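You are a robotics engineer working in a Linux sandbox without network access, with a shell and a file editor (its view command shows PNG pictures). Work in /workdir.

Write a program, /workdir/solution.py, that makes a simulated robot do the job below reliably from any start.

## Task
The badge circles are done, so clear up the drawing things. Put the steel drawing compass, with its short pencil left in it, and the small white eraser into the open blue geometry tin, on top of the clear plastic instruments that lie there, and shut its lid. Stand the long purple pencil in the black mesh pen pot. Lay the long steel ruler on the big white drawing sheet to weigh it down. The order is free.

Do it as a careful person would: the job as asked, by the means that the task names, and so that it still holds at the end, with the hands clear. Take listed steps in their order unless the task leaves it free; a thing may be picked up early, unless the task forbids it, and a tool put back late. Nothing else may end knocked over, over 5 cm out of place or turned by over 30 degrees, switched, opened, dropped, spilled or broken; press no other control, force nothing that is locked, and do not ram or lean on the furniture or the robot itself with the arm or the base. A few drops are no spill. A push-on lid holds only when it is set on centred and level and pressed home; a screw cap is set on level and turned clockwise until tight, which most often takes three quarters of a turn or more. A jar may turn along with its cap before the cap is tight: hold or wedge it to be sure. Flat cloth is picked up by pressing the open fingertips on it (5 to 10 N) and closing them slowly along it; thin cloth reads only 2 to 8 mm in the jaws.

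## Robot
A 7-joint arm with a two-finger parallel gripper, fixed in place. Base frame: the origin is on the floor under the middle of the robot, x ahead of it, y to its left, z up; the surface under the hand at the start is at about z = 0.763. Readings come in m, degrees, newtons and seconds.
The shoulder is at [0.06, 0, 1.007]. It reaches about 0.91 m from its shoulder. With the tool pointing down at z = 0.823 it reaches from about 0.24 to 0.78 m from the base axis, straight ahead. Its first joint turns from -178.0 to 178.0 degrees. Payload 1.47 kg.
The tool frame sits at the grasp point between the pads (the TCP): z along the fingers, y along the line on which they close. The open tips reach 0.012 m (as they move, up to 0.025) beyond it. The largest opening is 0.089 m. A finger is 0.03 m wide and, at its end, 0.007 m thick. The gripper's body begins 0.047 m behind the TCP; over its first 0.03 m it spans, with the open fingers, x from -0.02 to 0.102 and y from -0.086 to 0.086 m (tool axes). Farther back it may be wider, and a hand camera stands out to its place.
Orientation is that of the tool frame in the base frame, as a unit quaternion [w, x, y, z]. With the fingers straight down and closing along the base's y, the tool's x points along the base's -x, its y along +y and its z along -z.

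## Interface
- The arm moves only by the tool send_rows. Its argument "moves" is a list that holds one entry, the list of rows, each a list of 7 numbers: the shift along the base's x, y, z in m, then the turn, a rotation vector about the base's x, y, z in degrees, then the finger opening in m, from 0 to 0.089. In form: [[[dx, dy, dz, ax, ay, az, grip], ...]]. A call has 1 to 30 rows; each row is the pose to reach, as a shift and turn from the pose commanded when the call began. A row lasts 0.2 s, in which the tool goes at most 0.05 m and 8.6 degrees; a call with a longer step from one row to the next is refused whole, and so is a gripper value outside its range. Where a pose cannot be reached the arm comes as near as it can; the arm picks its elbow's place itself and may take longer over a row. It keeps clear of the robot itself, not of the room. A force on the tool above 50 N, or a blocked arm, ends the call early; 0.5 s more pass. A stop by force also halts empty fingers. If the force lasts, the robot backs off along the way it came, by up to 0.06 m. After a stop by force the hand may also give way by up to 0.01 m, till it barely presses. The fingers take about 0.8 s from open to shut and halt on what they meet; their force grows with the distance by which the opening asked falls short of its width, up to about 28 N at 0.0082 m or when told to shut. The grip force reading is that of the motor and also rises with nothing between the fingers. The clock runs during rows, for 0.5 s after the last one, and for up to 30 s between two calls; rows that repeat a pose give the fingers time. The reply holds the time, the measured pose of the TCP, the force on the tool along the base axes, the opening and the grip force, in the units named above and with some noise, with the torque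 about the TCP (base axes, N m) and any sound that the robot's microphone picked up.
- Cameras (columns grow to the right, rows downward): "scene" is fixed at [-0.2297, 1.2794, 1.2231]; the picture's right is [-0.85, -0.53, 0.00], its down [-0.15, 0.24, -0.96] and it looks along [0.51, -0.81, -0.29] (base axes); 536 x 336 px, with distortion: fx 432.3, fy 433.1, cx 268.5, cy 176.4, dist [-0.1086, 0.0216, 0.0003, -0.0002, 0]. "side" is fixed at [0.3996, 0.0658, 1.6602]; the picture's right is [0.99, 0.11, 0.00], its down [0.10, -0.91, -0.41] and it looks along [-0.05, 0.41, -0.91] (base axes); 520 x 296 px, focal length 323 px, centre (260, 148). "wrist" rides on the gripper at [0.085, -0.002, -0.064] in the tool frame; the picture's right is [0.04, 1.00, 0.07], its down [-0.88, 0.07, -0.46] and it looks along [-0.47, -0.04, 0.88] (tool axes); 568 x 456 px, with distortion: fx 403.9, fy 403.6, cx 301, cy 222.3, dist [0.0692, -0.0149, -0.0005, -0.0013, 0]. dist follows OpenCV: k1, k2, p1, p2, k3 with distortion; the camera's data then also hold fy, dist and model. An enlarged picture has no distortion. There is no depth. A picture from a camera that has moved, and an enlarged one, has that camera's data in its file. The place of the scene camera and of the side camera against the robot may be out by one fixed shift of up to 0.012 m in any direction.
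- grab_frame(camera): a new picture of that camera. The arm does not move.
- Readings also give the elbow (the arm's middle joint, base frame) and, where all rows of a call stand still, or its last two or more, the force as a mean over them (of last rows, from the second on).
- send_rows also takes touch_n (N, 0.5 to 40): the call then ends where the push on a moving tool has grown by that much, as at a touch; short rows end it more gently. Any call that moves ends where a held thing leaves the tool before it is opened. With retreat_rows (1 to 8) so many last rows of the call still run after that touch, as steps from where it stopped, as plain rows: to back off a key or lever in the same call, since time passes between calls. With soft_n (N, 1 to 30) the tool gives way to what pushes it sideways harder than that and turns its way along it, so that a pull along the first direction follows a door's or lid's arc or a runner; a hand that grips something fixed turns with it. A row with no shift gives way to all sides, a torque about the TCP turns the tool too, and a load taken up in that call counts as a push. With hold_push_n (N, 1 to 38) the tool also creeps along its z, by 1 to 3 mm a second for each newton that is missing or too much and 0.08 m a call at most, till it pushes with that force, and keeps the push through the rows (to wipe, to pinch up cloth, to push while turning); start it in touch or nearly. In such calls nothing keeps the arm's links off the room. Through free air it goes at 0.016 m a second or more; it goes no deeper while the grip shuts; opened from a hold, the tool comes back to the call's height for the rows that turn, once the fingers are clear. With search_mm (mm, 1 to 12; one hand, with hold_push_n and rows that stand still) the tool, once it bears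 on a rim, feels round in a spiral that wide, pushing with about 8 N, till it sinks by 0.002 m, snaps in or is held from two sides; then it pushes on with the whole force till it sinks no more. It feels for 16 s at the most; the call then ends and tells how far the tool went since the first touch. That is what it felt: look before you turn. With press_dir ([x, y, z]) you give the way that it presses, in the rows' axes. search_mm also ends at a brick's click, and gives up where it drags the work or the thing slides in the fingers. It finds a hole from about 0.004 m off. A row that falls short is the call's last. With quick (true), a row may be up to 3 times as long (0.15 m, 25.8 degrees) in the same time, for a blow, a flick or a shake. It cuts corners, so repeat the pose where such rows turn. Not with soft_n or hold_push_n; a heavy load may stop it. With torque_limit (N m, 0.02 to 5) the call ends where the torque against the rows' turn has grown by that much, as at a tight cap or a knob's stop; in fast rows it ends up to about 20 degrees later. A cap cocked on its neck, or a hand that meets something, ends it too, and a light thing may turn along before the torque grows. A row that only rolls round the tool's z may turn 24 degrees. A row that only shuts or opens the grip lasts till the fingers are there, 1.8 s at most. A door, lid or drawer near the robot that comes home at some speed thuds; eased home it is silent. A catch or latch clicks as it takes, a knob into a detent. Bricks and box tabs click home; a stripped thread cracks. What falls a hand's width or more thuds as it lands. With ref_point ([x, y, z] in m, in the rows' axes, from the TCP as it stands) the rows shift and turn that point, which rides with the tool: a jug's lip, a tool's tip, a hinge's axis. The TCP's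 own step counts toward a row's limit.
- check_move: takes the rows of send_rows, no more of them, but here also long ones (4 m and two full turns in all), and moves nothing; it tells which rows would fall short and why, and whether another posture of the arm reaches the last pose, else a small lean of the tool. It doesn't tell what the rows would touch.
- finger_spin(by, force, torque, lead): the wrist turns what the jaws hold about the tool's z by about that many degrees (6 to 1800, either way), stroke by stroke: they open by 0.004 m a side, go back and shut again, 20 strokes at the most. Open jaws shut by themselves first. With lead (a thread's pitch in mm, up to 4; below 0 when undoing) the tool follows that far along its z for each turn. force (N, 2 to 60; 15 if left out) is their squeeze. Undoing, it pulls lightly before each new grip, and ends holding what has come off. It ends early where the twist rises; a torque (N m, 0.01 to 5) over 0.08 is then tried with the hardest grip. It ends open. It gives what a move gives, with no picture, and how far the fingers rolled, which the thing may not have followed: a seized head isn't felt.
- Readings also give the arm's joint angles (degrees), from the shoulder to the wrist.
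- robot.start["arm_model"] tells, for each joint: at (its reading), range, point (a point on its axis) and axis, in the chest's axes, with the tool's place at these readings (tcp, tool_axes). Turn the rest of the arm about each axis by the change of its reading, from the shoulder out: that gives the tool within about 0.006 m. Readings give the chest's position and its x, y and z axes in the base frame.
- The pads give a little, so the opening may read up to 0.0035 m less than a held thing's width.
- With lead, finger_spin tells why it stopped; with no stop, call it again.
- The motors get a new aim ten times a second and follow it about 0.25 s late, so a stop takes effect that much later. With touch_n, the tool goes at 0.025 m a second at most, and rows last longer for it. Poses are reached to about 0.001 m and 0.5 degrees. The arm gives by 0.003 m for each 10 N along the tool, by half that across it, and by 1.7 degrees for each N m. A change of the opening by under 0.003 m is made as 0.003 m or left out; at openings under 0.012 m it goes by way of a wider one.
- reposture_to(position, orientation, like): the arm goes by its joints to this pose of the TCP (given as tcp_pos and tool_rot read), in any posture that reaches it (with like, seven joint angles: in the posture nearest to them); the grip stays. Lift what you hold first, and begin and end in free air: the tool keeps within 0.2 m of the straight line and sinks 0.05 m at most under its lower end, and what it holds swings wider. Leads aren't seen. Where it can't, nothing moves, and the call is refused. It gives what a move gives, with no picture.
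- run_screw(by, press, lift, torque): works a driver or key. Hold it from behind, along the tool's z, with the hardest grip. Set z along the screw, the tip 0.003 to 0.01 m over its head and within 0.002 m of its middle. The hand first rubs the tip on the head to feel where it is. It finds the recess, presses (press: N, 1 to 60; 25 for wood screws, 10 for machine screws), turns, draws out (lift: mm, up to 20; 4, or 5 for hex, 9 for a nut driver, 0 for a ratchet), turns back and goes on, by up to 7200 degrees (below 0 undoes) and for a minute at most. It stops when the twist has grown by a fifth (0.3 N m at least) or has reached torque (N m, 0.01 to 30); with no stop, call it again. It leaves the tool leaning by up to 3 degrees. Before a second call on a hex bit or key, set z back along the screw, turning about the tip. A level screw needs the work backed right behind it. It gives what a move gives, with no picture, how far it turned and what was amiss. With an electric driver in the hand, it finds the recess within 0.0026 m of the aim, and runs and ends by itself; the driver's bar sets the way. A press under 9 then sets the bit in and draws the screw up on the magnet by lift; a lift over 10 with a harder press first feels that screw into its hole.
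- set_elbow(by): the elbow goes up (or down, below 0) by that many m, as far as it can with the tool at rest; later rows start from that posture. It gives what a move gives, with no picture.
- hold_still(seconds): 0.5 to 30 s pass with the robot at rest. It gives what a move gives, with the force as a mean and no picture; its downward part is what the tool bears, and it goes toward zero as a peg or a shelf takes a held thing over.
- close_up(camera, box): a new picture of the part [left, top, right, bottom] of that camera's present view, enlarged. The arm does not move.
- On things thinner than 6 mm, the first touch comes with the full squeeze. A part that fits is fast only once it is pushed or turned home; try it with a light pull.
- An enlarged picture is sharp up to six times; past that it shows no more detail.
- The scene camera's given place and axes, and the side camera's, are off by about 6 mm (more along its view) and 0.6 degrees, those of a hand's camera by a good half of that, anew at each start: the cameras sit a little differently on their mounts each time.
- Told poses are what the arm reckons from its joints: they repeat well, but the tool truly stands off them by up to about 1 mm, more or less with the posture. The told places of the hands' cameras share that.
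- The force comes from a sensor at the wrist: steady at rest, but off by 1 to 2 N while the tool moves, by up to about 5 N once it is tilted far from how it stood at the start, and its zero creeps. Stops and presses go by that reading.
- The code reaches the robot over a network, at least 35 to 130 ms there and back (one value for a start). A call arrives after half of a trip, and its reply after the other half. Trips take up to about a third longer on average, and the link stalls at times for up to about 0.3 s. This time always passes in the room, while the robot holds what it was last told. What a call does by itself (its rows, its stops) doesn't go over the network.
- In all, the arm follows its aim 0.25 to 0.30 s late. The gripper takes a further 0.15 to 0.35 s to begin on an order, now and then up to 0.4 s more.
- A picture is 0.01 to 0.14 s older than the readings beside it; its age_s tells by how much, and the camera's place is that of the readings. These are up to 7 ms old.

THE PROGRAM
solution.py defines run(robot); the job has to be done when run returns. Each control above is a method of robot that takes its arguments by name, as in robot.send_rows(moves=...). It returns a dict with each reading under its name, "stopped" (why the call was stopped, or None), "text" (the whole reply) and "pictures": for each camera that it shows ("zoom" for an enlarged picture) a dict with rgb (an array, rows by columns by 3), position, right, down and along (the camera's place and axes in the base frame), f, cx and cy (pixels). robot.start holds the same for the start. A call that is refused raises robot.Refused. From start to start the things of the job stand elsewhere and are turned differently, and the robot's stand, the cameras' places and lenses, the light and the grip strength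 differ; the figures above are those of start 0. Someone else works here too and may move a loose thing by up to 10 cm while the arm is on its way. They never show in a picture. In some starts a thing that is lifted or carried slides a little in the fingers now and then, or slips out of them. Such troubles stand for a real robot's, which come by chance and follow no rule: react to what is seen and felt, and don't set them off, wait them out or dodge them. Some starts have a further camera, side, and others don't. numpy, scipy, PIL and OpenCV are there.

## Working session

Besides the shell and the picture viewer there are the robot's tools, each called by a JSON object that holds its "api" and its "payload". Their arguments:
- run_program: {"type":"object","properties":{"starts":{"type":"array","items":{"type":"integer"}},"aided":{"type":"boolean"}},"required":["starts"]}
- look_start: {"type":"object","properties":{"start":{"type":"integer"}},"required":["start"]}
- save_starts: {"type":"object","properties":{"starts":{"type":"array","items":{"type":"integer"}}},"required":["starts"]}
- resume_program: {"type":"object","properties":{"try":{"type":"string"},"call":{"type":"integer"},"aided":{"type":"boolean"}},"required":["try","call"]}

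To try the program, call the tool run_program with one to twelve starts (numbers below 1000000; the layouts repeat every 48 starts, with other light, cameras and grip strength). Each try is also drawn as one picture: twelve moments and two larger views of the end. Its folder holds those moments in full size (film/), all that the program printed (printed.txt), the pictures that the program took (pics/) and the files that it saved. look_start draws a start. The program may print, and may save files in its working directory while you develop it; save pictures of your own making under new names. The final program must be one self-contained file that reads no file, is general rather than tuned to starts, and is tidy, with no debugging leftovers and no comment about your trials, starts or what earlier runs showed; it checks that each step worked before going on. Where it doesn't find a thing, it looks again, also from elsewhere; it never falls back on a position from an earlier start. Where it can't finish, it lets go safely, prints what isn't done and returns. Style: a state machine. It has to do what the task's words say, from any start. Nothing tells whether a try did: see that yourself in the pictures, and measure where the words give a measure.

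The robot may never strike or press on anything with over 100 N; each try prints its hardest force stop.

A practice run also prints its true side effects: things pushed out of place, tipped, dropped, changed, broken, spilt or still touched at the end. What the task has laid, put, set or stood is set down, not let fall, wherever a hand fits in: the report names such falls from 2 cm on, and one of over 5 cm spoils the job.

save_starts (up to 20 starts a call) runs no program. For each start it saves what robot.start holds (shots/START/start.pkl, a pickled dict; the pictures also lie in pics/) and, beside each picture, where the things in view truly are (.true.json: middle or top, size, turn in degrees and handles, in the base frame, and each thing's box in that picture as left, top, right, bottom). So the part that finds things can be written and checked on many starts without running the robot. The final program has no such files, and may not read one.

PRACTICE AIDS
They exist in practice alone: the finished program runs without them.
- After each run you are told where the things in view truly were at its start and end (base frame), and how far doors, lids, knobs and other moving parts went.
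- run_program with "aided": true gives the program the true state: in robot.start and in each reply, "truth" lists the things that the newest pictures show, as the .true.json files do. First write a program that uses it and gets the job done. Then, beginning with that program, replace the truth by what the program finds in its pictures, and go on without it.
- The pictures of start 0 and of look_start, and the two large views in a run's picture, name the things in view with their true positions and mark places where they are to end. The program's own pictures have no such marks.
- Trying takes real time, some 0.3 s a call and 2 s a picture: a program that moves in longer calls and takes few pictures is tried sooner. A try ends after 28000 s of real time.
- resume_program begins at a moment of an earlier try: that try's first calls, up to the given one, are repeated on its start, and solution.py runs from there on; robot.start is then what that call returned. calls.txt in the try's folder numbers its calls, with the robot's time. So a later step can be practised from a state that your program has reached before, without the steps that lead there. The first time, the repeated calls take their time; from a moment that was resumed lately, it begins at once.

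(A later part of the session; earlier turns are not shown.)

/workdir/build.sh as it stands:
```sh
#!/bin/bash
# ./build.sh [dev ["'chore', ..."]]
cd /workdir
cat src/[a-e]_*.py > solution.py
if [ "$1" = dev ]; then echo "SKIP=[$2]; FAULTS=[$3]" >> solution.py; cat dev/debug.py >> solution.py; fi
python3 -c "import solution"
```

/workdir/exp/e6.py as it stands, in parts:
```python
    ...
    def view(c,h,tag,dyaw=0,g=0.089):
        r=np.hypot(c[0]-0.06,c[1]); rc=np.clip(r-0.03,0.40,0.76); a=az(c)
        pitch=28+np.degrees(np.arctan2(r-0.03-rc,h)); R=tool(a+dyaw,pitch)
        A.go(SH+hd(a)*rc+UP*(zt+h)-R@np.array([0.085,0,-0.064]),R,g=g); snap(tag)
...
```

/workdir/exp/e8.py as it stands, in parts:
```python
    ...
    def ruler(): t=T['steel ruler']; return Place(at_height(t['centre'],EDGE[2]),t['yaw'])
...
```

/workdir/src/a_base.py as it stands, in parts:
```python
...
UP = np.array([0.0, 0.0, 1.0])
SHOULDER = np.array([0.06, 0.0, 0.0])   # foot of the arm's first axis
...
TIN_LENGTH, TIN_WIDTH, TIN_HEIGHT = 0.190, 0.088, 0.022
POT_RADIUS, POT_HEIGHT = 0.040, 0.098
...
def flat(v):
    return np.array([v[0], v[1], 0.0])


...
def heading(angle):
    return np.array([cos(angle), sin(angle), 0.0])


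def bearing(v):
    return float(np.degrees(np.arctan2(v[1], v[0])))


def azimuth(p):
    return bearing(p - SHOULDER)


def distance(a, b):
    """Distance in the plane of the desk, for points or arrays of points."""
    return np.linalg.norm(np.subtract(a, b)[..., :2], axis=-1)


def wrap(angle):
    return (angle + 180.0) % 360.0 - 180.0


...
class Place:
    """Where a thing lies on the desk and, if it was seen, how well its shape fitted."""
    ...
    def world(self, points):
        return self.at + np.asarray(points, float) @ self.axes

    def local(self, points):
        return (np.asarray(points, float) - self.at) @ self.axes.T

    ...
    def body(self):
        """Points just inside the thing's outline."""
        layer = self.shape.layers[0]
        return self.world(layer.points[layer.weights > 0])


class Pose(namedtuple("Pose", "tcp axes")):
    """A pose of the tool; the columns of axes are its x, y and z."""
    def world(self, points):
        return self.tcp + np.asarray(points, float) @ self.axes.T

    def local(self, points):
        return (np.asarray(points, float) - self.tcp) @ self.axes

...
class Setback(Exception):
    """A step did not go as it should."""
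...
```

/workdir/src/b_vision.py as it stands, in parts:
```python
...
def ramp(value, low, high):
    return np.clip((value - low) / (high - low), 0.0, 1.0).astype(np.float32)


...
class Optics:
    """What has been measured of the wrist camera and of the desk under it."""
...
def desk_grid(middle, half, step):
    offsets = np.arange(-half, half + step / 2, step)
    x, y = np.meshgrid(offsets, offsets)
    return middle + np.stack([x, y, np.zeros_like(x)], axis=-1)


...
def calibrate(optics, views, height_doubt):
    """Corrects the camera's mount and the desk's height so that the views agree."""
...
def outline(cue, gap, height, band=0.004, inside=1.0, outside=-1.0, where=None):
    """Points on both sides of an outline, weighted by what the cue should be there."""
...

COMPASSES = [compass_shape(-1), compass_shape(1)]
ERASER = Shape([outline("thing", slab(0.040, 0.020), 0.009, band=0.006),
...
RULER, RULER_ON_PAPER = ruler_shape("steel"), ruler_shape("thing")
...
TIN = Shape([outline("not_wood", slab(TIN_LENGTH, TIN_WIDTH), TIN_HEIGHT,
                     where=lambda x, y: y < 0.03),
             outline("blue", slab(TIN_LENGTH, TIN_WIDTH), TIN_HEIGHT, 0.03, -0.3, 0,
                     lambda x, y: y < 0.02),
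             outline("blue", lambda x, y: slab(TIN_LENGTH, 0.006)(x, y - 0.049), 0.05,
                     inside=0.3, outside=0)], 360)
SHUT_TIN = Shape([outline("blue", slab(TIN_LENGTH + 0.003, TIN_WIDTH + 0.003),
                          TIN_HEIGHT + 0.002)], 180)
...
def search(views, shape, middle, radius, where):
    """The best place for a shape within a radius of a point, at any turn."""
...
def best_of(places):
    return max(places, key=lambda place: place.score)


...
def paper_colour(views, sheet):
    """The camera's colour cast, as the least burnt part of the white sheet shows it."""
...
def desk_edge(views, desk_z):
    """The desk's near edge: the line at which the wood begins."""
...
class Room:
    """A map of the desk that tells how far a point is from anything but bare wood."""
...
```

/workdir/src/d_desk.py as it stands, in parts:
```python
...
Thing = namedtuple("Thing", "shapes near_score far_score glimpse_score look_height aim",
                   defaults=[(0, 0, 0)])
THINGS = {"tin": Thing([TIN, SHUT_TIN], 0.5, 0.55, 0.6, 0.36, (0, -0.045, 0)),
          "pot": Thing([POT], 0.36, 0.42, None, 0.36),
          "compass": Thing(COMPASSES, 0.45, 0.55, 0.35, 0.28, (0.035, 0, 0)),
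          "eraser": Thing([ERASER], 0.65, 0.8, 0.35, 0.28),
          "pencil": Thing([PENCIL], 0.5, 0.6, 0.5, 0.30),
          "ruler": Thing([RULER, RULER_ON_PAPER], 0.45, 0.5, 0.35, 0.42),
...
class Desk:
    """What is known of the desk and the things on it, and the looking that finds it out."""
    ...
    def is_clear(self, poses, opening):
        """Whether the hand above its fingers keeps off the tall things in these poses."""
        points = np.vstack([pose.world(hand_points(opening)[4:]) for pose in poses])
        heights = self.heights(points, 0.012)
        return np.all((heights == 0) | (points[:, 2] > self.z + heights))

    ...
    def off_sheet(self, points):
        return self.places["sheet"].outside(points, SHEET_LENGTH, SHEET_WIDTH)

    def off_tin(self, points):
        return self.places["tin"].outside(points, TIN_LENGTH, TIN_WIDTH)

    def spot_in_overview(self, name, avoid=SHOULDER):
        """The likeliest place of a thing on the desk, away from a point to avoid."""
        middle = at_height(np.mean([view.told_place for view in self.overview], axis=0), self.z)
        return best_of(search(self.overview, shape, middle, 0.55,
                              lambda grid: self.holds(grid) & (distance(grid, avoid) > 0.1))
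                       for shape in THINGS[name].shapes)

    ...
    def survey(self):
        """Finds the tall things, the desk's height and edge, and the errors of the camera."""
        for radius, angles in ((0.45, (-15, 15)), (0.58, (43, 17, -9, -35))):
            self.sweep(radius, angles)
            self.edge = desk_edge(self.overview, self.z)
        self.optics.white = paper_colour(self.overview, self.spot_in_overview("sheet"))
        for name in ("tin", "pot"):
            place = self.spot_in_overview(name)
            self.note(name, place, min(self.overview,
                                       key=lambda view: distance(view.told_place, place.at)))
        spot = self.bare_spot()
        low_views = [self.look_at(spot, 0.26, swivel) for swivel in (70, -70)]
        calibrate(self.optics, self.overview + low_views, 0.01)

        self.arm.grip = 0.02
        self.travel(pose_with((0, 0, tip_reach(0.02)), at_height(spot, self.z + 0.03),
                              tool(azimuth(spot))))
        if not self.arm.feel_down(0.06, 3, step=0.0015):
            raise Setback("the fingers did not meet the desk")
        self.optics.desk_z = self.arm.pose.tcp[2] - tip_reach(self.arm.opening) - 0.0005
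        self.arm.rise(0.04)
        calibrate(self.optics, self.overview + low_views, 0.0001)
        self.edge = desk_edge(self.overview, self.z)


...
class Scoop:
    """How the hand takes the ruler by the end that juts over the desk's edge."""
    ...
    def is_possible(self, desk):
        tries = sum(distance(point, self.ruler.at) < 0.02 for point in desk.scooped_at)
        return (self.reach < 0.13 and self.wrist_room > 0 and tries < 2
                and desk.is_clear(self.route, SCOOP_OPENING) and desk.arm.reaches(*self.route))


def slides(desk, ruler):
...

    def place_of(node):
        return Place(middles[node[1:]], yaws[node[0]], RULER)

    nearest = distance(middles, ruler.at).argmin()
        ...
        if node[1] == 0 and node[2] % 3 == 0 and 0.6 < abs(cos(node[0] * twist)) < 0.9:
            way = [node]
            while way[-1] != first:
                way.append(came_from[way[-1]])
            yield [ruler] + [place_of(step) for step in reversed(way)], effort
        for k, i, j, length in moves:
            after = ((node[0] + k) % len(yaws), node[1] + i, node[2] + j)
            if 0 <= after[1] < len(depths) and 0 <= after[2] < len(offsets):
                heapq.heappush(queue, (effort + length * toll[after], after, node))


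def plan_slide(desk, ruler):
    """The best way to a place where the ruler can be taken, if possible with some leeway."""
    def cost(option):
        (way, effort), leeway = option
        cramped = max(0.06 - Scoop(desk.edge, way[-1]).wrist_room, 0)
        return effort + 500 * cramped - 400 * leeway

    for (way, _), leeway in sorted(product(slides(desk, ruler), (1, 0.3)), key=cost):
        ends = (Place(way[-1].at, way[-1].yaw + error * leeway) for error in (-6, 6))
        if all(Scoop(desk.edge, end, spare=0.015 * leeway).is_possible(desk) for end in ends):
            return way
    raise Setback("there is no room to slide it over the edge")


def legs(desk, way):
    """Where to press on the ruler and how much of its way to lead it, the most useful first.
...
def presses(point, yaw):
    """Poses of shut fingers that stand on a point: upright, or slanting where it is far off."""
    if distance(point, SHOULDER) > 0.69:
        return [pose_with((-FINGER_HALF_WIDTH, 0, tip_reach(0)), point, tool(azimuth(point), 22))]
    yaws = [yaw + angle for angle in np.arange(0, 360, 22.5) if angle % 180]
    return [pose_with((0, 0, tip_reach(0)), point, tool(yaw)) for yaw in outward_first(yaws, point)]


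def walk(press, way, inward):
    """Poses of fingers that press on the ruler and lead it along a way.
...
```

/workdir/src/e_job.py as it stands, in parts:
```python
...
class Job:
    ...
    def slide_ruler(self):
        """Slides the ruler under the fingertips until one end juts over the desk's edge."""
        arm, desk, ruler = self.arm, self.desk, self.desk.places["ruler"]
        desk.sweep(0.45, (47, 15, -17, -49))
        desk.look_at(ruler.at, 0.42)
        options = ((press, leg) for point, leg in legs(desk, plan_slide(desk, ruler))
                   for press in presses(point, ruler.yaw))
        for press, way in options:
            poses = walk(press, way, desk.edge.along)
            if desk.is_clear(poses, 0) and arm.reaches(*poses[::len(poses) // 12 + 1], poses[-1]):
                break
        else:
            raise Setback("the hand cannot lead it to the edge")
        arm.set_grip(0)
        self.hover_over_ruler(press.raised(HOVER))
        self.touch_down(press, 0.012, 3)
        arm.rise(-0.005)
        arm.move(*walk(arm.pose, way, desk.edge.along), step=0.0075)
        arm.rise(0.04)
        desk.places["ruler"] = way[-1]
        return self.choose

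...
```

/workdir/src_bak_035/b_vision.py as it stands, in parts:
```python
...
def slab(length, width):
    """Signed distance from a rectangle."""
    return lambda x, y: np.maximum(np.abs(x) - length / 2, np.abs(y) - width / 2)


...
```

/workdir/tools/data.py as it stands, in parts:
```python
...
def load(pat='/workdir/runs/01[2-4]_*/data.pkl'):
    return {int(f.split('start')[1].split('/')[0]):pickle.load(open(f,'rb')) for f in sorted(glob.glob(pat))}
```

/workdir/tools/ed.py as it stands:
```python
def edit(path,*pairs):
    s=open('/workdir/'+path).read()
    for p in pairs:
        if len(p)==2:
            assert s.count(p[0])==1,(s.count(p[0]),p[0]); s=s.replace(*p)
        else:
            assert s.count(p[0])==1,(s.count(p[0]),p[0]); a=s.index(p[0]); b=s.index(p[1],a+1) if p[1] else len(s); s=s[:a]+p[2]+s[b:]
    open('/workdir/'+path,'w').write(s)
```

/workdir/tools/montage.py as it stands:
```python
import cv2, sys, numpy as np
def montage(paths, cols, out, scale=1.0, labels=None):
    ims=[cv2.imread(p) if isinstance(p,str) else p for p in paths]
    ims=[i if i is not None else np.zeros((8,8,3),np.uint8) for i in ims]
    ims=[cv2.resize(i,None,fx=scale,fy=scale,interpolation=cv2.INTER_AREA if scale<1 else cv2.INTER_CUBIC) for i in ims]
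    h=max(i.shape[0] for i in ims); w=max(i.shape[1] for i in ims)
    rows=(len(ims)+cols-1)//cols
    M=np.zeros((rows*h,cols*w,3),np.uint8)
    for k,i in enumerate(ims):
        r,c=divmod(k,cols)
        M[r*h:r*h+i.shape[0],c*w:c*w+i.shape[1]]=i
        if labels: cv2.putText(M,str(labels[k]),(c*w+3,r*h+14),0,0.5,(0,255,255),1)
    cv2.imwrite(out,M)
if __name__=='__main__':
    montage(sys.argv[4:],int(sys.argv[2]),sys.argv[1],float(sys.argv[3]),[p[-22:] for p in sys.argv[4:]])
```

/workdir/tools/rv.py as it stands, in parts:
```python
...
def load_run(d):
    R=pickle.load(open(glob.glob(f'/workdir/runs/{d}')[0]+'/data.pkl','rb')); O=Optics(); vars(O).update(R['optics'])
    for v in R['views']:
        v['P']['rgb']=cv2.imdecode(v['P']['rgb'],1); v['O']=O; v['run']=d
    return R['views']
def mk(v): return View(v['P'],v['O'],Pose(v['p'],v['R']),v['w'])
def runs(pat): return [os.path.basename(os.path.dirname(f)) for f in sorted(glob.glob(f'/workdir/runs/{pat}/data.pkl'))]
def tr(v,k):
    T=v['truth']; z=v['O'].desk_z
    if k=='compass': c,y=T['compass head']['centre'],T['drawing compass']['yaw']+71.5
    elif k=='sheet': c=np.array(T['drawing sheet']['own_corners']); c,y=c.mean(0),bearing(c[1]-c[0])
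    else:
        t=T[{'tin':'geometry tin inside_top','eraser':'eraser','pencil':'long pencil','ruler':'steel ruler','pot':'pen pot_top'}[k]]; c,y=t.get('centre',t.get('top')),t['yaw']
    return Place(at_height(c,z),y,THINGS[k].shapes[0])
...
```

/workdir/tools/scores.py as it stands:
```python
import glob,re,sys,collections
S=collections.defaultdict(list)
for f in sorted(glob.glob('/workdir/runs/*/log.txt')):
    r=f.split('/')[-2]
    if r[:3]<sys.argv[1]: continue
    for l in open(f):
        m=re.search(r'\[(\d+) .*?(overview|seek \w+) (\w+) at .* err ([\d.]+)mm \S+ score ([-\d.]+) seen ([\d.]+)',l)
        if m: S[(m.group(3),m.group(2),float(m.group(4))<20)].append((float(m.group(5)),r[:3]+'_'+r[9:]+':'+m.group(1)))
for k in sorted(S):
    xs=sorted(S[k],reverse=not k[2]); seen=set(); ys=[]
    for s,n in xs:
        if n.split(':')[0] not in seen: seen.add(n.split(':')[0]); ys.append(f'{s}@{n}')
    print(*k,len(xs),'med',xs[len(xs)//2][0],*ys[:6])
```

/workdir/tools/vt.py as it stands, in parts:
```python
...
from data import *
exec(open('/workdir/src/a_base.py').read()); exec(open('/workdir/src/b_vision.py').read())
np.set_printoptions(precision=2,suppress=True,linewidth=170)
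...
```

```bash
cd /workdir && cat > tools/sv.py <<'E'
"""tin and pot as the survey spots them"""
import sys,os; os.environ['OMP_NUM_THREADS']='1'; os.environ['OPENBLAS_NUM_THREADS']='1'
sys.path.insert(0,'/workdir/tools')
from rv import *
cv2.setNumThreads(1)
from multiprocessing import Pool
def one(r):
    V=[v for v in load_run(r)[:8] if v['tag']=='survey']; out=[]
    if len(V)<6: return out
    z=V[0]['O'].desk_z; O=Optics()
    for v in V: v['O']=O
    al=[mk(v) for v in V[:-2]]; ov=al[-4:]
    D=Desk.__new__(Desk); D.optics=O; D.overview=ov; D.edge=desk_edge(ov,O.desk_z); sh=D.spot_in_overview('sheet'); O.white=paper_colour(ov,sh)
    for mode in ('raw','cal'):
        if mode=='cal': calibrate(O,ov,0.01); out.append(('z',mode,r,-abs(O.desk_z-z)*100,0))
        for k in ('tin','pot'):
            t=tr(V[-3],k); a=best_of(search(ov,s,t.at,0.02,D.holds) for s in THINGS[k].shapes); b=D.spot_in_overview(k,avoid=t.at)
            out.append((k,mode,r,a.score,b.score))
    return out
rs={r.split('_')[1]:r for p in sys.argv[1].split() for r in runs(p)}
R=[x for o in Pool(2).map(one,list(rs.values()),1) for x in o]
for key in sorted({x[:2] for x in R}):
    X=[x for x in R if x[:2]==key]; f=lambda x:f"{x[3]:.2f}/{x[4]:.2f}({x[2][9:]})"
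    print(*key,len(X),'med',np.median([x[3:] for x in X],axis=0),'worst',*map(f,sorted(X,key=lambda x:x[3]-x[4])[:7]))
E
time python3 tools/sv.py '026_start107 030_start120 030_start129 036_start179 027_start119 040_* 041_* 042_*'
```

```text
pot cal 33 med [0.554 0.095] worst 0.42/0.13(192) 0.53/0.16(171) 0.54/0.16(206) 0.53/0.14(179) 0.56/0.17(213) 0.56/0.16(167) 0.53/0.13(159)
pot raw 33 med [0.503 0.095] worst 0.36/0.18(179) 0.37/0.14(192) 0.45/0.17(213) 0.48/0.18(167) 0.36/0.05(129) 0.36/0.05(197) 0.44/0.11(202)
tin cal 33 med [0.747 0.379] worst 0.77/0.77(198) 0.54/0.40(171) 0.65/0.40(210) 0.67/0.42(199) 0.66/0.40(162) 0.61/0.34(209) 0.66/0.38(208)
tin raw 33 med [0.587 0.375] worst 0.42/0.42(210) 0.40/0.36(107) 0.48/0.38(179) 0.51/0.39(162) 0.52/0.37(171) 0.56/0.40(199) 0.53/0.37(129)
z cal 33 med [-0.371  0.   ] worst -1.26/0.00(196) -0.76/0.00(197) -0.73/0.00(162) -0.66/0.00(209) -0.66/0.00(203) -0.62/0.00(195) -0.60/0.00(119)
real	4m29.659s
user	8m33.573s
sys	0m6.221s
```

```bash
cd /workdir && cat > /tmp/e.py <<'E'
import sys; sys.path.insert(0,'tools')
from ed import edit
edit('src/b_vision.py',('''             outline("blue", lambda x, y: slab(TIN_LENGTH, 0.006)(x, y - 0.049), 0.05,
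                     inside=0.3, outside=0)], 360)
''','''             outline("blue", raised_lid, 0.05, inside=0.3, outside=0),
             outline("bright", raised_lid, 0.05, inside=-0.4, outside=0)], 360)
'''),('''COMPASSES = [''','''def raised_lid(x, y):
    return slab(TIN_LENGTH, 0.006)(x, y - 0.049)


COMPASSES = ['''))
edit('src/d_desk.py',('''        for name in ("tin", "pot"):
''','''        calibrate(self.optics, self.overview, 0.01)
        for name in ("tin", "pot"):
'''),('Thing([TIN, SHUT_TIN], 0.5, 0.55,','Thing([TIN, SHUT_TIN], 0.54, 0.58,'))
E
python3 /tmp/e.py; awk '/STATE slide_ruler/{f=1} f' runs/042_start211/log.txt | grep -v '   \. '| head -40 | cut -c1-230; python3 tools/rv.py 042_start211 170 205; ls tools
```

```text
[155 294s] STATE slide_ruler ruler
[181 332s]  confirm ruler at [0.2081 0.4291] yaw 145 err 0.9mm -0d score 0.44 seen 0.51 known off 0
[181 332s]  misfit 0 known off 0 tilt 25 yaw to ruler 25
[187 345s] STATE choose ruler
[187 345s] STATE look_at_sheet ruler
[190 351s]  seek look_at_sheet sheet at [0.419  0.6737] yaw 132 err 0.8mm -0d score 0.93 seen 1.00
[190 351s] STATE size_up_ruler ruler
[193 356s]  seek size_up_ruler ruler at [0.1811 0.4127] yaw 143 err 0.3mm 0d score 0.85 seen 1.00
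[193 356s] STATE slide_ruler ruler
[212 381s] PRINT ruler: the hand cannot lead it to the edge
[212 381s] STATE recover ruler
[213 384s] STATE choose ruler
[213 384s] STATE look_at_sheet ruler
[216 389s]  seek look_at_sheet sheet at [0.4187 0.6737] yaw 132 err 1.1mm -0d score 0.93 seen 1.00
[216 389s] STATE size_up_ruler ruler
[219 394s]  seek size_up_ruler ruler at [0.1811 0.4128] yaw 143 err 0.2mm 0d score 0.85 seen 1.00
[219 394s] STATE slide_ruler ruler
[238 419s] PRINT ruler: the hand cannot lead it to the edge
[238 419s] STATE recover ruler
[239 422s] STATE choose ruler
[239 422s] STATE look_at_sheet ruler
[242 427s]  seek look_at_sheet sheet at [0.419  0.6737] yaw 132 err 0.7mm -0d score 0.93 seen 1.00
[242 427s] STATE size_up_ruler ruler
[245 432s]  seek size_up_ruler ruler at [0.181  0.4129] yaw 143 err 0.1mm 0d score 0.85 seen 1.00
[245 432s] STATE slide_ruler ruler
[264 457s] PRINT ruler: the hand cannot lead it to the edge
[264 457s] STATE recover ruler
[265 460s] STATE choose ruler
[265 460s] STATE look_at_sheet ruler
[268 465s]  seek look_at_sheet sheet at [0.4191 0.6737] yaw 132 err 0.7mm -0d score 0.93 seen 1.00
[268 465s] STATE size_up_ruler ruler
[271 470s]  seek size_up_ruler ruler at [0.1813 0.4127] yaw 143 err 0.4mm 0d score 0.85 seen 1.00
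[271 470s] STATE slide_ruler ruler
[290 495s] PRINT ruler: the hand cannot lead it to the edge
[290 495s] STATE recover ruler
[291 498s] STATE choose ruler
[291 498s] STATE look_at_sheet ruler
[294 503s]  seek look_at_sheet sheet at [0.4192 0.6736] yaw 132 err 0.6mm -0d score 0.93 seen 1.00
[294 503s] STATE size_up_ruler ruler
[297 508s]  seek size_up_ruler ruler at [0.1809 0.4131] yaw 143 err 0.1mm 0d score 0.85 seen 1.00
cal1.py
ch.py
clutter.py
clutter2.py
col.py
conf.py
conf2.py
data.py
ed.py
edge1.py
ev.py
inhand.py
jut.py
kin.py
layout.py
lean.py
montage.py
onsheet.py
onsheet2.py
pl.py
pot1.py
rep.sh
route.py
route2.py
route3.py
route4.py
rv.py
scores.py
shut.py
slide.py
slides.py
stands.py
summ.py
sv.py
vt.py
walk2.py
walks.py
```

View /workdir/tmp/m.png

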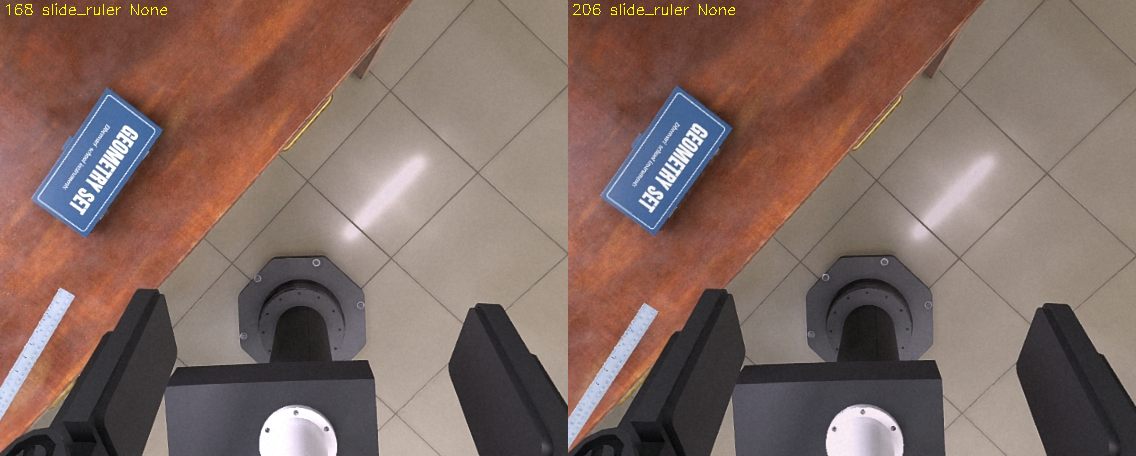

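```bash
cd /workdir && cat tools/pl.py; cat tools/kin.py | head -70; python3 tools/rv.py 042_start211 | cut -c1400-2400; grep 'survey z' runs/042_start211/log.txt; grep -n 'check_move' runs/042_start211/calls.txt | sed -n '5,20p'
```

```text
from rv import *
import time
class FakeArm:
    def reaches(s,*p): return True
def desk_of(V):
    k=[i for i,v in enumerate(V) if v['tag']=='slide_ruler'][:4]; d=Desk(FakeArm()); d.optics=V[0]['O']
    d.overview=[mk(V[i]) for i in k]; d.edge=desk_edge([mk(v) for v in V[:4]],d.z); v=V[k[-1]]
    for n in ('tin','pot','ruler'): d.places[n]=tr(v,n)
    d.lid=v['truth']['geometry tin lid']['now']; return d
if __name__=='__main__':
  ims=[]
  for r in sys.argv[1:]:
    d=desk_of(load_run(r)); ruler=d.places['ruler']; t0=time.time(); room=Room(d.overview,d.edge,ruler)
    im=cv2.cvtColor(np.clip(room.gaps/0.05*150+60*(room.gaps>0),0,210).astype(np.uint8),cv2.COLOR_GRAY2BGR)
    px=lambda p: tuple(int(x) for x in ((p-room.grid[0,0])[:2]/room.STEP))
    cv2.line(im,px(d.edge.world([0,-.7,0])),px(d.edge.world([0,.7,0])),(0,0,0))
    for i,(eff,way) in enumerate(islice(slides(d,ruler),80)):
        if plan_scoop(d,way[-1],0.06): break
    print(r,i,eff,d.edge.local(way[-1].at),way[-1].yaw-d.edge.yaw,time.time()-t0)
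    for p,c in [(p,(255,150,0)) for p in way]+[(way[0],(0,160,0)),(way[-1],(0,0,255))]: cv2.line(im,px(p.world([-.159,0,0])),px(p.world([.159,0,0])),c,2)
    ims.append(im[::-1].copy())
  montage(ims,min(3,len(ims)),'/workdir/tmp/m.png')
import pickle, numpy as np, sys
exec(open('/workdir/exp/lib0.py').read())
M=pickle.load(open('/workdir/shots/0/start.pkl','rb'))['arm_model']
Q0=np.radians(M['at']); PT=np.array(M['point'])+[0,0,1.007]; AX=np.array(M['axis']); TCP=np.array(M['tcp'])+[0,0,1.007]; R0=np.array(M['tool_axes']).T; LIM=np.radians(M['range'])
def fk(q):
    R=np.eye(3); t=np.zeros(3); P=[];A=[]
    for i in range(7):
        P.append(R@PT[i]+t); A.append(R@AX[i]); S=cv2.Rodrigues(AX[i]*(q[i]-Q0[i]))[0]
        t=t+R@(PT[i]-S@PT[i]); R=R@S
    return R@TCP+t,R@R0,np.array(P),np.array(A)
def ik(p,R,q,it=60):
    q=q.copy()
    for _ in range(it):
        a,B,P,A=fk(q); e=np.r_[p-a,0.25*cv2.Rodrigues(R@B.T)[0].ravel()]
        J=np.r_[np.cross(A,a-P).T,0.25*A.T]
        if np.linalg.norm(e)<2e-4: break
        dq=J.T@np.linalg.solve(J@J.T+1e-4*np.eye(6),e); q=np.clip(q+dq*min(1,0.3/abs(dq).max()),LIM[:,0],LIM[:,1])
    return q,np.linalg.norm(e)
def follow(q,poses):
    out=[]
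    for p,R in poses:
        a,B,_,_=fk(q); rv=Rot.from_matrix(R@B.T).as_rotvec(); n=int(max(1,np.linalg.norm(p-a)/0.03,np.linalg.norm(rv)/0.12)); worst=0; sp=0
        for k in range(1,n+1):
            q2,e=ik(a+(p-a)*k/n,Rot.from_rotvec(rv*k/n).as_matrix()@B,q); worst=max(worst,e); sp=max(sp,abs(q2-q).max()); q=q2
        out.append((np.degrees(q).round(),round(worst,4),round(np.degrees(sp))))
    return out
if __name__=='__main__':
    n=hd(45); e=hd(135); q=np.radians([48,-12,0,93,0,71,0.])
    for pitch in (30,):
      for sg in (-1,1):
        for al in (25,45,70):
          for e0 in (-0.2,-0.1,0,0.1,0.2):
            a=np.radians(al); m=-np.cos(a)*n-sg*np.sin(a)*e; p=n*0.29+e*e0+UP*0.763
            z=-m*np.cos(np.radians(pitch))-UP*np.sin(np.radians(pitch)); u=-np.sin(a)*n+sg*np.cos(a)*e
            x=-u; R=np.column_stack([x,np.cross(z,x),z])
            r=follow(q,[(p+UP*0.15+n*0.05,tool(np.degrees(np.arctan2(x[1],x[0])))),(p+m*0.05+UP*0.1,R),(p+m*0.05,R)])
            print(pitch,sg,al,e0,r[-1],r[1][1:])
heet'), (219, 'size_up_ruler', 'locate ruler'), (222, 'slide_ruler', None), (225, 'slide_ruler', None), (229, 'slide_ruler', None), (232, 'slide_ruler', None), (236, 'slide_ruler', None), (242, 'look_at_sheet', 'locate sheet'), (245, 'size_up_ruler', 'locate ruler'), (248, 'slide_ruler', None), (251, 'slide_ruler', None), (255, 'slide_ruler', None), (258, 'slide_ruler', None), (262, 'slide_ruler', None), (268, 'look_at_sheet', 'locate sheet'), (271, 'size_up_ruler', 'locate ruler'), (274, 'slide_ruler', None), (277, 'slide_ruler', None), (281, 'slide_ruler', None), (284, 'slide_ruler', None), (288, 'slide_ruler', None), (294, 'look_at_sheet', 'locate sheet'), (297, 'size_up_ruler', 'locate ruler'), (300, 'slide_ruler', None), (303, 'slide_ruler', None), (307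, 'slide_ruler', None), (310, 'slide_ruler', None), (314, 'slide_ruler', None), (320, 'look_at_sheet', 'locate sheet'), (323, 'size_up_ruler', 'locate ruler'), (326, 'slide_ruler', None), (329, 'slide_ruler', None), (333, 'slide_rule
[30 64s]  survey z 0.7682 0.769 [ 1.785  -1.8078  1.9714] [0.4186 0.3376 0.0522] [0.9677 0.9633 1.0689] edge 0.3820000000000003 44.19747169684901
76:76 145.9 s check_move
77:77 146.0 s check_move
78:78 146.2 s check_move
79:79 146.3 s check_move
80:80 146.4 s check_move
81:81 146.5 s check_move
90:90 159.6 s check_move
127:127 230.2 s check_move
135:135 243.8 s check_move
173:173 321.3 s check_move
174:174 321.4 s check_move
175:175 321.5 s check_move
177:177 323.7 s check_move
211:211 382.9 s check_move
212:212 383.0 s check_move
237:237 420.9 s check_move
```

```bash
cd /workdir && cat > tools/pl.py <<'E'
"""replay the slide planner: pl.py RUN CALL (the look at the ruler that ends the sweep)"""
from rv import *
class FakeArm:
    pose=Pose(np.array([.2,.3,1.]),np.eye(3))
    def reaches(s,*p): return True
def desk_of(V,n):
    i=min(range(len(V)),key=lambda i:abs(V[i]['n']-n)); d=Desk(FakeArm()); d.optics=V[0]['O']
    d.overview=[mk(v) for v in V[i-4:i]]; d.view=mk(V[i]); d.edge=desk_edge([mk(v) for v in V[2:6]],d.z)
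    d.places={k:Place(*p,THINGS[k].shapes[0] if k in THINGS else None) for k,p in V[i]['known'].items()}
    return d
if __name__=='__main__':
    d=desk_of(load_run(sys.argv[1]),int(sys.argv[2])); ruler=d.places['ruler']; room=Room(d.overview,d.edge,ruler)
    for k,p in d.places.items(): print(k,d.edge.local(p.at),p.yaw-d.edge.yaw)
    im=cv2.cvtColor(np.clip(room.gaps/0.05*150+60*(room.gaps>0),0,210).astype(np.uint8),cv2.COLOR_GRAY2BGR)
    px=lambda p: tuple(int(x) for x in ((p-room.grid[0,0])[:2]/room.STEP))
    cv2.line(im,px(d.edge.world([0,-.7,0])),px(d.edge.world([0,.7,0])),(0,0,0))
    way=plan_slide(d,ruler)
    print([(*np.round(d.edge.local(p.at)[:2]*1000).astype(int).tolist(),round(p.yaw-d.edge.yaw)) for p in way])
    for point,leg in legs(d,way):
        print(ruler.local(point)[0].round(3),len(leg),[round(wrap(bearing(p.axes[:,0])-d.edge.yaw)) for p in presses(point,ruler.yaw) if d.is_clear(walk(p,leg,d.edge.along),0)])
    for p,c in [(p,(255,150,0)) for p in way]+[(way[0],(0,160,0)),(way[-1],(0,0,255))]: cv2.line(im,px(p.world([-.159,0,0])),px(p.world([.159,0,0])),c,2)
    montage([cv2.resize(im[::-1].copy(),(456,456)),np.ascontiguousarray(d.view.rgb[:,56:512,::-1])],2,'/workdir/tmp/m.png',1.4)
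E
cd tools && python3 pl.py 042_start211 210; grep 'slide_ruler' -A45 ../runs/042_start211/log.txt | sed -n '17,30p' | cut -c1-200
```

```text
tin [ 0.176 -0.18   0.   ] 95.12961480589196
pot [0.17 0.2  0.  ] -41.61040187491945
compass [ 0.182 -0.124  0.   ] 273.2879787840765
eraser [ 0.184 -0.244  0.   ] 3.2736370437554996
pencil [0.17 0.2  0.  ] -42.33201134210147
pencil's top [0.165 0.239 0.098] -44.19747169684901
sheet [0.388 0.191 0.   ] 88.22619839198457
ruler [0.036 0.17  0.   ] 99.06810223720252
[(36, 170, 99), (32, 170, 99), (32, 170, 120), (32, 170, 135), (32, 180, 135)]
0.0 5 []
0.0 5 []
0.0 5 []
0.0 4 []
[180 332s]    . send_rows 2  [0.2073, 0.4296, 0.8289] w 0.0 f [0.2, 0.2, -0.3]   q [65, 9, -3, 133, 39, 42, 45]  
[181 332s]  confirm ruler at [0.2081 0.4291] yaw 145 err 0.9mm -0d score 0.44 seen 0.51 known off 0
[181 332s]  misfit 0 known off 0 tilt 25 yaw to ruler 25
[182 334s]    . send_rows 4  [0.209, 0.4299, 0.8284] w 0.0 f [0.3, 0.0, 0.1]   q [76, 9, -5, 131, 1, 40, 83]  
[183 336s]    . send_rows 6 5 [0.2077, 0.4299, 0.8048] w 0.0 f [0.2, -0.1, -0.3]   q [81, 12, -10, 132, 4, 36, 81]  
[184 339s]    . send_rows 25 3 [0.2076, 0.4297, 0.7934] w 0.0 f [0.2, 0.1, 0.3]   q [80, 14, -9, 132, 4, 34, 81] stopped in row 13: the force on the tool changed by as much as was ask 
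[185 340s]    . send_rows 1  [0.2081, 0.4306, 0.7931] w 0.0 f [0.0, -1.9, 9.1]   q [80, 14, -9, 132, 4, 34, 81]  
[186 343s]    . send_rows 13  [0.1798, 0.4117, 0.7934] w 0.0 f [2.3, -1.9, 9.1]   q [82, 10, -8, 137, 3, 33, 85]  
[187 345s]    . send_rows 5  [0.1783, 0.4104, 0.8283] w 0.0 f [0.3, 0.2, -0.3]   q [82, 5, -8, 136, 1, 39, 86]  
[187 345s] STATE choose ruler
[187 345s] STATE look_at_sheet ruler
[188 350s]    . send_rows 21  [0.3835, 0.6077, 1.1122] w 0.0883 f [0.3, 0.2, -0.3]   q [69, 22, -10, 76, 5, 55, -3]  
[189 351s]    . send_rows 2  [0.3835, 0.6076, 1.1121] w 0.0883 f [0.3, 0.1, -0.2]   q [69, 22, -10, 76, 5, 55, -3]  
[190 351s]  seek look_at_sheet sheet at [0.419  0.6737] yaw 132 err 0.8mm -0d score 0.93 seen 1.00
```

View /workdir/tmp/m.png

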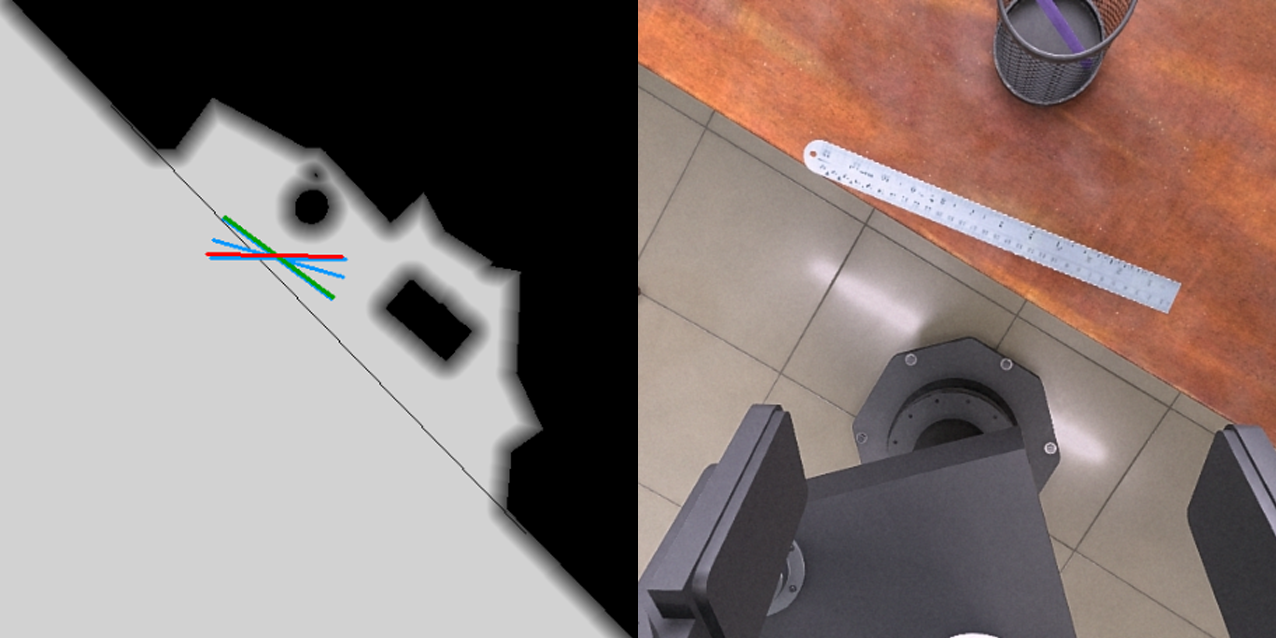

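```bash
cd /workdir && cat > tools/mktable.py <<'E'
import pickle,glob,re,numpy as np,sys
sys.path.insert(0,'/workdir/tools')
from rv import *
rs={int(r.split('start')[1].split('_')[0]):r for r in runs('0[2-9]*')}
out={}
for s,r in sorted(rs.items()):
    m=re.search(r'edge ([\d.]+) ([-\d.]+)',open(f'/workdir/runs/{r}/log.txt').read())
    if not m: continue
    R=pickle.load(open(f'/workdir/runs/{r}/data.pkl','rb')); O=Optics(); vars(O).update(R['optics']); e={'edge':(float(m.group(1)),float(m.group(2))),'z':O.desk_z}
    for v in R['views'][:30]:
        v['O']=O
        for k in THINGS:
            if k not in e:
                try: t=tr(v,k); e[k]=(t.at,t.yaw)
                except KeyError: pass
    if len(e)==9: out[s]=e
pickle.dump(out,open('/workdir/tmp/table.pkl','wb')); print(len(out))
E
python3 tools/mktable.py
cat > /tmp/e.py <<'E'
import sys; sys.path.insert(0,'tools')
from ed import edit
edit('src/d_desk.py',('''
    def place_of(node):
''','''    turning_toll = 20 * ramp(from_pot, 0.19, 0.14)

    def place_of(node):
'''),
('''                heapq.heappush(queue, (effort + length * toll[after], after, node))
''','''                price = toll[after] + abs(k) * turning_toll[after[1:]]
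                heapq.heappush(queue, (effort + length * price, after, node))
'''),
('''def plan_slide(desk, ruler):
    """The best way to a place where the ruler can be taken, if possible with some leeway."""''','''def useful_slides(desk, ruler):
    """Ways to places where the ruler can be taken, first the easy ones that leave some leeway."""'''),
('''            return way
    raise Setback("there is no room to slide it over the edge")
''','''            yield way
'''))
edit('src/e_job.py',('''        options = ((press, leg) for point, leg in legs(desk, plan_slide(desk, ruler))
                   for press in presses(point, ruler.yaw))
''','''        options = ((press, leg) for slide in useful_slides(desk, ruler)
                   for point, leg in legs(desk, slide) for press in presses(point, ruler.yaw))
'''))
E
python3 /tmp/e.py; sed -i 's/way=plan_slide(d,ruler)/way=next(useful_slides(d,ruler))/' tools/pl.py
cat > tools/mc.py <<'E'
"""Monte Carlo of the slide planner on known layouts: mc.py N move_radius"""
import sys,os; os.environ['OMP_NUM_THREADS']='1'; os.environ['OPENBLAS_NUM_THREADS']='1'
sys.path.insert(0,'/workdir/tools')
import rv
from rv import *
cv2.setNumThreads(1)
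from multiprocessing import Pool
T=pickle.load(open('/workdir/tmp/table.pkl','rb'))
CUR={}
def gap(d,p): return np.minimum.reduce([d.off_tin(p),d.off_sheet(p),distance(p,d.places['pot'].at)-POT_RADIUS])
def fake(self,views,edge,ruler=None):
    self.grid=desk_grid(edge.at,0.75,self.STEP); self.gaps=np.maximum(gap(CUR['d'],self.grid)-0.002,0)
Room.__init__=fake
class FakeArm:
    def reaches(s,*poses):
        for p in poses:
            if p.axes[2,2]>-0.7:
                w=p.world([0,0,-0.25])
                if distance(w,SHOULDER)<0.165: return False
            elif not 0.22<distance(p.world([0,0,-.25]),SHOULDER)<0.73: return False
        return True
def one(a):
    s,seed,R=a; e=T[s]; rng=np.random.default_rng(seed); d=CUR['d']=Desk.__new__(Desk); d.arm=FakeArm(); d.optics=Optics(); d.optics.desk_z=e['z']; d.lid=0; d.scooped_at=[]; d.overview=[]
    d.edge=Place(UP*e['z']+heading(e['edge'][1])*e['edge'][0],e['edge'][1]); d.places={k:Place(*e[k],THINGS[k].shapes[0]) for k in('tin','pot','sheet','ruler')}
    pot=d.places['pot'].at; d.places["pencil's top"]=Place(pot+0.04*heading(azimuth(pot)+70+rng.normal()*15),0)
    r=d.places['ruler']
    for _ in range(200 if R else 0):
        m=Place(r.at+heading(rng.uniform(0,360))*rng.uniform(0.04,R),r.yaw+rng.uniform(-8,8),RULER)
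        if gap(d,m.body()).min()>0.002 and d.edge.local(m.at)[0]>0.02: r=m; break
    trace=[]
    for n in range(8):
        trace.append((*np.round(d.edge.local(r.at)[:2]*1000).astype(int).tolist(),round(r.yaw-d.edge.yaw)%180))
        if Scoop(d.edge,r).is_possible(d): return s,seed,n,trace,d.edge.local(pot)[:2]
        for press,leg in ((press,leg) for sl in useful_slides(d,r) for point,leg in legs(d,sl) for press in presses(point,r.yaw)):
            P=walk(press,leg,d.edge.along)
            if d.is_clear(P,0) and d.arm.reaches(*P): break
        else: return s,seed,99,trace,d.edge.local(pot)[:2]
        g=min(gap(d,p.body()).min() for p in leg)
        if g<-0.004: trace.append(f'bump{g*1000:.0f}')
        r=Place(leg[-1].at+flat(rng.normal(size=2))*0.002,leg[-1].yaw+rng.normal()*1.5,RULER)
    return s,seed,50,trace,d.edge.local(pot)[:2]
if __name__=='__main__':
    res=Pool(2).map(one,[(s,s*100+i,float(sys.argv[2])) for s in T for i in range(int(sys.argv[1]))],4)
    print(sorted(Counter(x[2] for x in res).items()),'bumps',sum('bump' in str(x[3]) for x in res))
    for x in sorted(res,key=lambda x:-x[2]-1.5*('bump' in str(x[3])))[:12]: print(*x)
E
time python3 tools/mc.py 1 0
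```

```text
138
[(1, 138)] bumps 0
20 2000 1 [(66, -167, 101), (33, -301, 135)] [0.091 0.142]
25 2500 1 [(48, 108, 86), (30, 62, 45)] [0.129 0.257]
28 2800 1 [(50, 128, 91), (35, 122, 44)] [0.213 0.304]
29 2900 1 [(35, 162, 93), (35, 146, 47)] [0.2   0.408]
30 3000 1 [(70, -112, 103), (30, -240, 134)] [0.066 0.342]
31 3100 1 [(46, 31, 86), (30, 31, 44)] [0.062 0.281]
32 3200 1 [(135, -90, 15), (33, -91, 31)] [0.18  0.229]
33 3300 1 [(46, 48, 86), (31, 89, 45)] [0.221 0.267]
34 3400 1 [(39, 10, 92), (31, 29, 48)] [0.062 0.231]
35 3500 1 [(40, -40, 90), (31, -33, 32)] [0.223 0.098]
48 4800 1 [(52, -55, 87), (30, -61, 30)] [0.043 0.224]
49 4900 1 [(41, 36, 88), (32, -62, 30)] [0.138 0.111]
real	2m33.692s
user	4m56.338s
sys	0m0.263s
```

```bash
cd /workdir; time timeout 570 python3 tools/mc.py 3 0.1
```

```text
[(0, 9), (1, 396), (2, 9)] bumps 0
49 4900 2 [(60, 78, 81), (28, -3, 83), (34, -61, 27)] [0.138 0.111]
57 5700 2 [(110, 269, 71), (40, 202, 71), (30, 119, 46)] [0.2   0.298]
97 9700 2 [(76, 102, 88), (32, 21, 88), (32, -58, 30)] [0.137 0.112]
97 9701 2 [(75, 83, 83), (34, 0, 84), (29, -59, 28)] [0.137 0.112]
163 16301 2 [(101, 134, 101), (32, 72, 100), (36, 31, 49)] [0.167 0.202]
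163 16302 2 [(92, 215, 104), (33, 248, 104), (32, 389, 134)] [0.167 0.202]
193 19301 2 [(70, 64, 87), (36, -19, 90), (33, -58, 29)] [0.137 0.113]
201 20101 2 [(124, 269, 82), (38, 189, 79), (29, 119, 44)] [0.199 0.299]
211 21101 2 [(112, 153, 108), (31, 72, 106), (29, 32, 47)] [0.17  0.199]
20 2000 1 [(25, -177, 101), (31, -300, 137)] [0.091 0.142]
20 2001 1 [(42, -112, 109), (30, -300, 134)] [0.091 0.142]
20 2002 1 [(110, -233, 95), (34, -300, 136)] [0.091 0.142]
real	7m28.784s
user	14m32.631s
sys	0m0.342s
```

```bash
cd /workdir && ./build.sh dev
```

```text
(no output)
```

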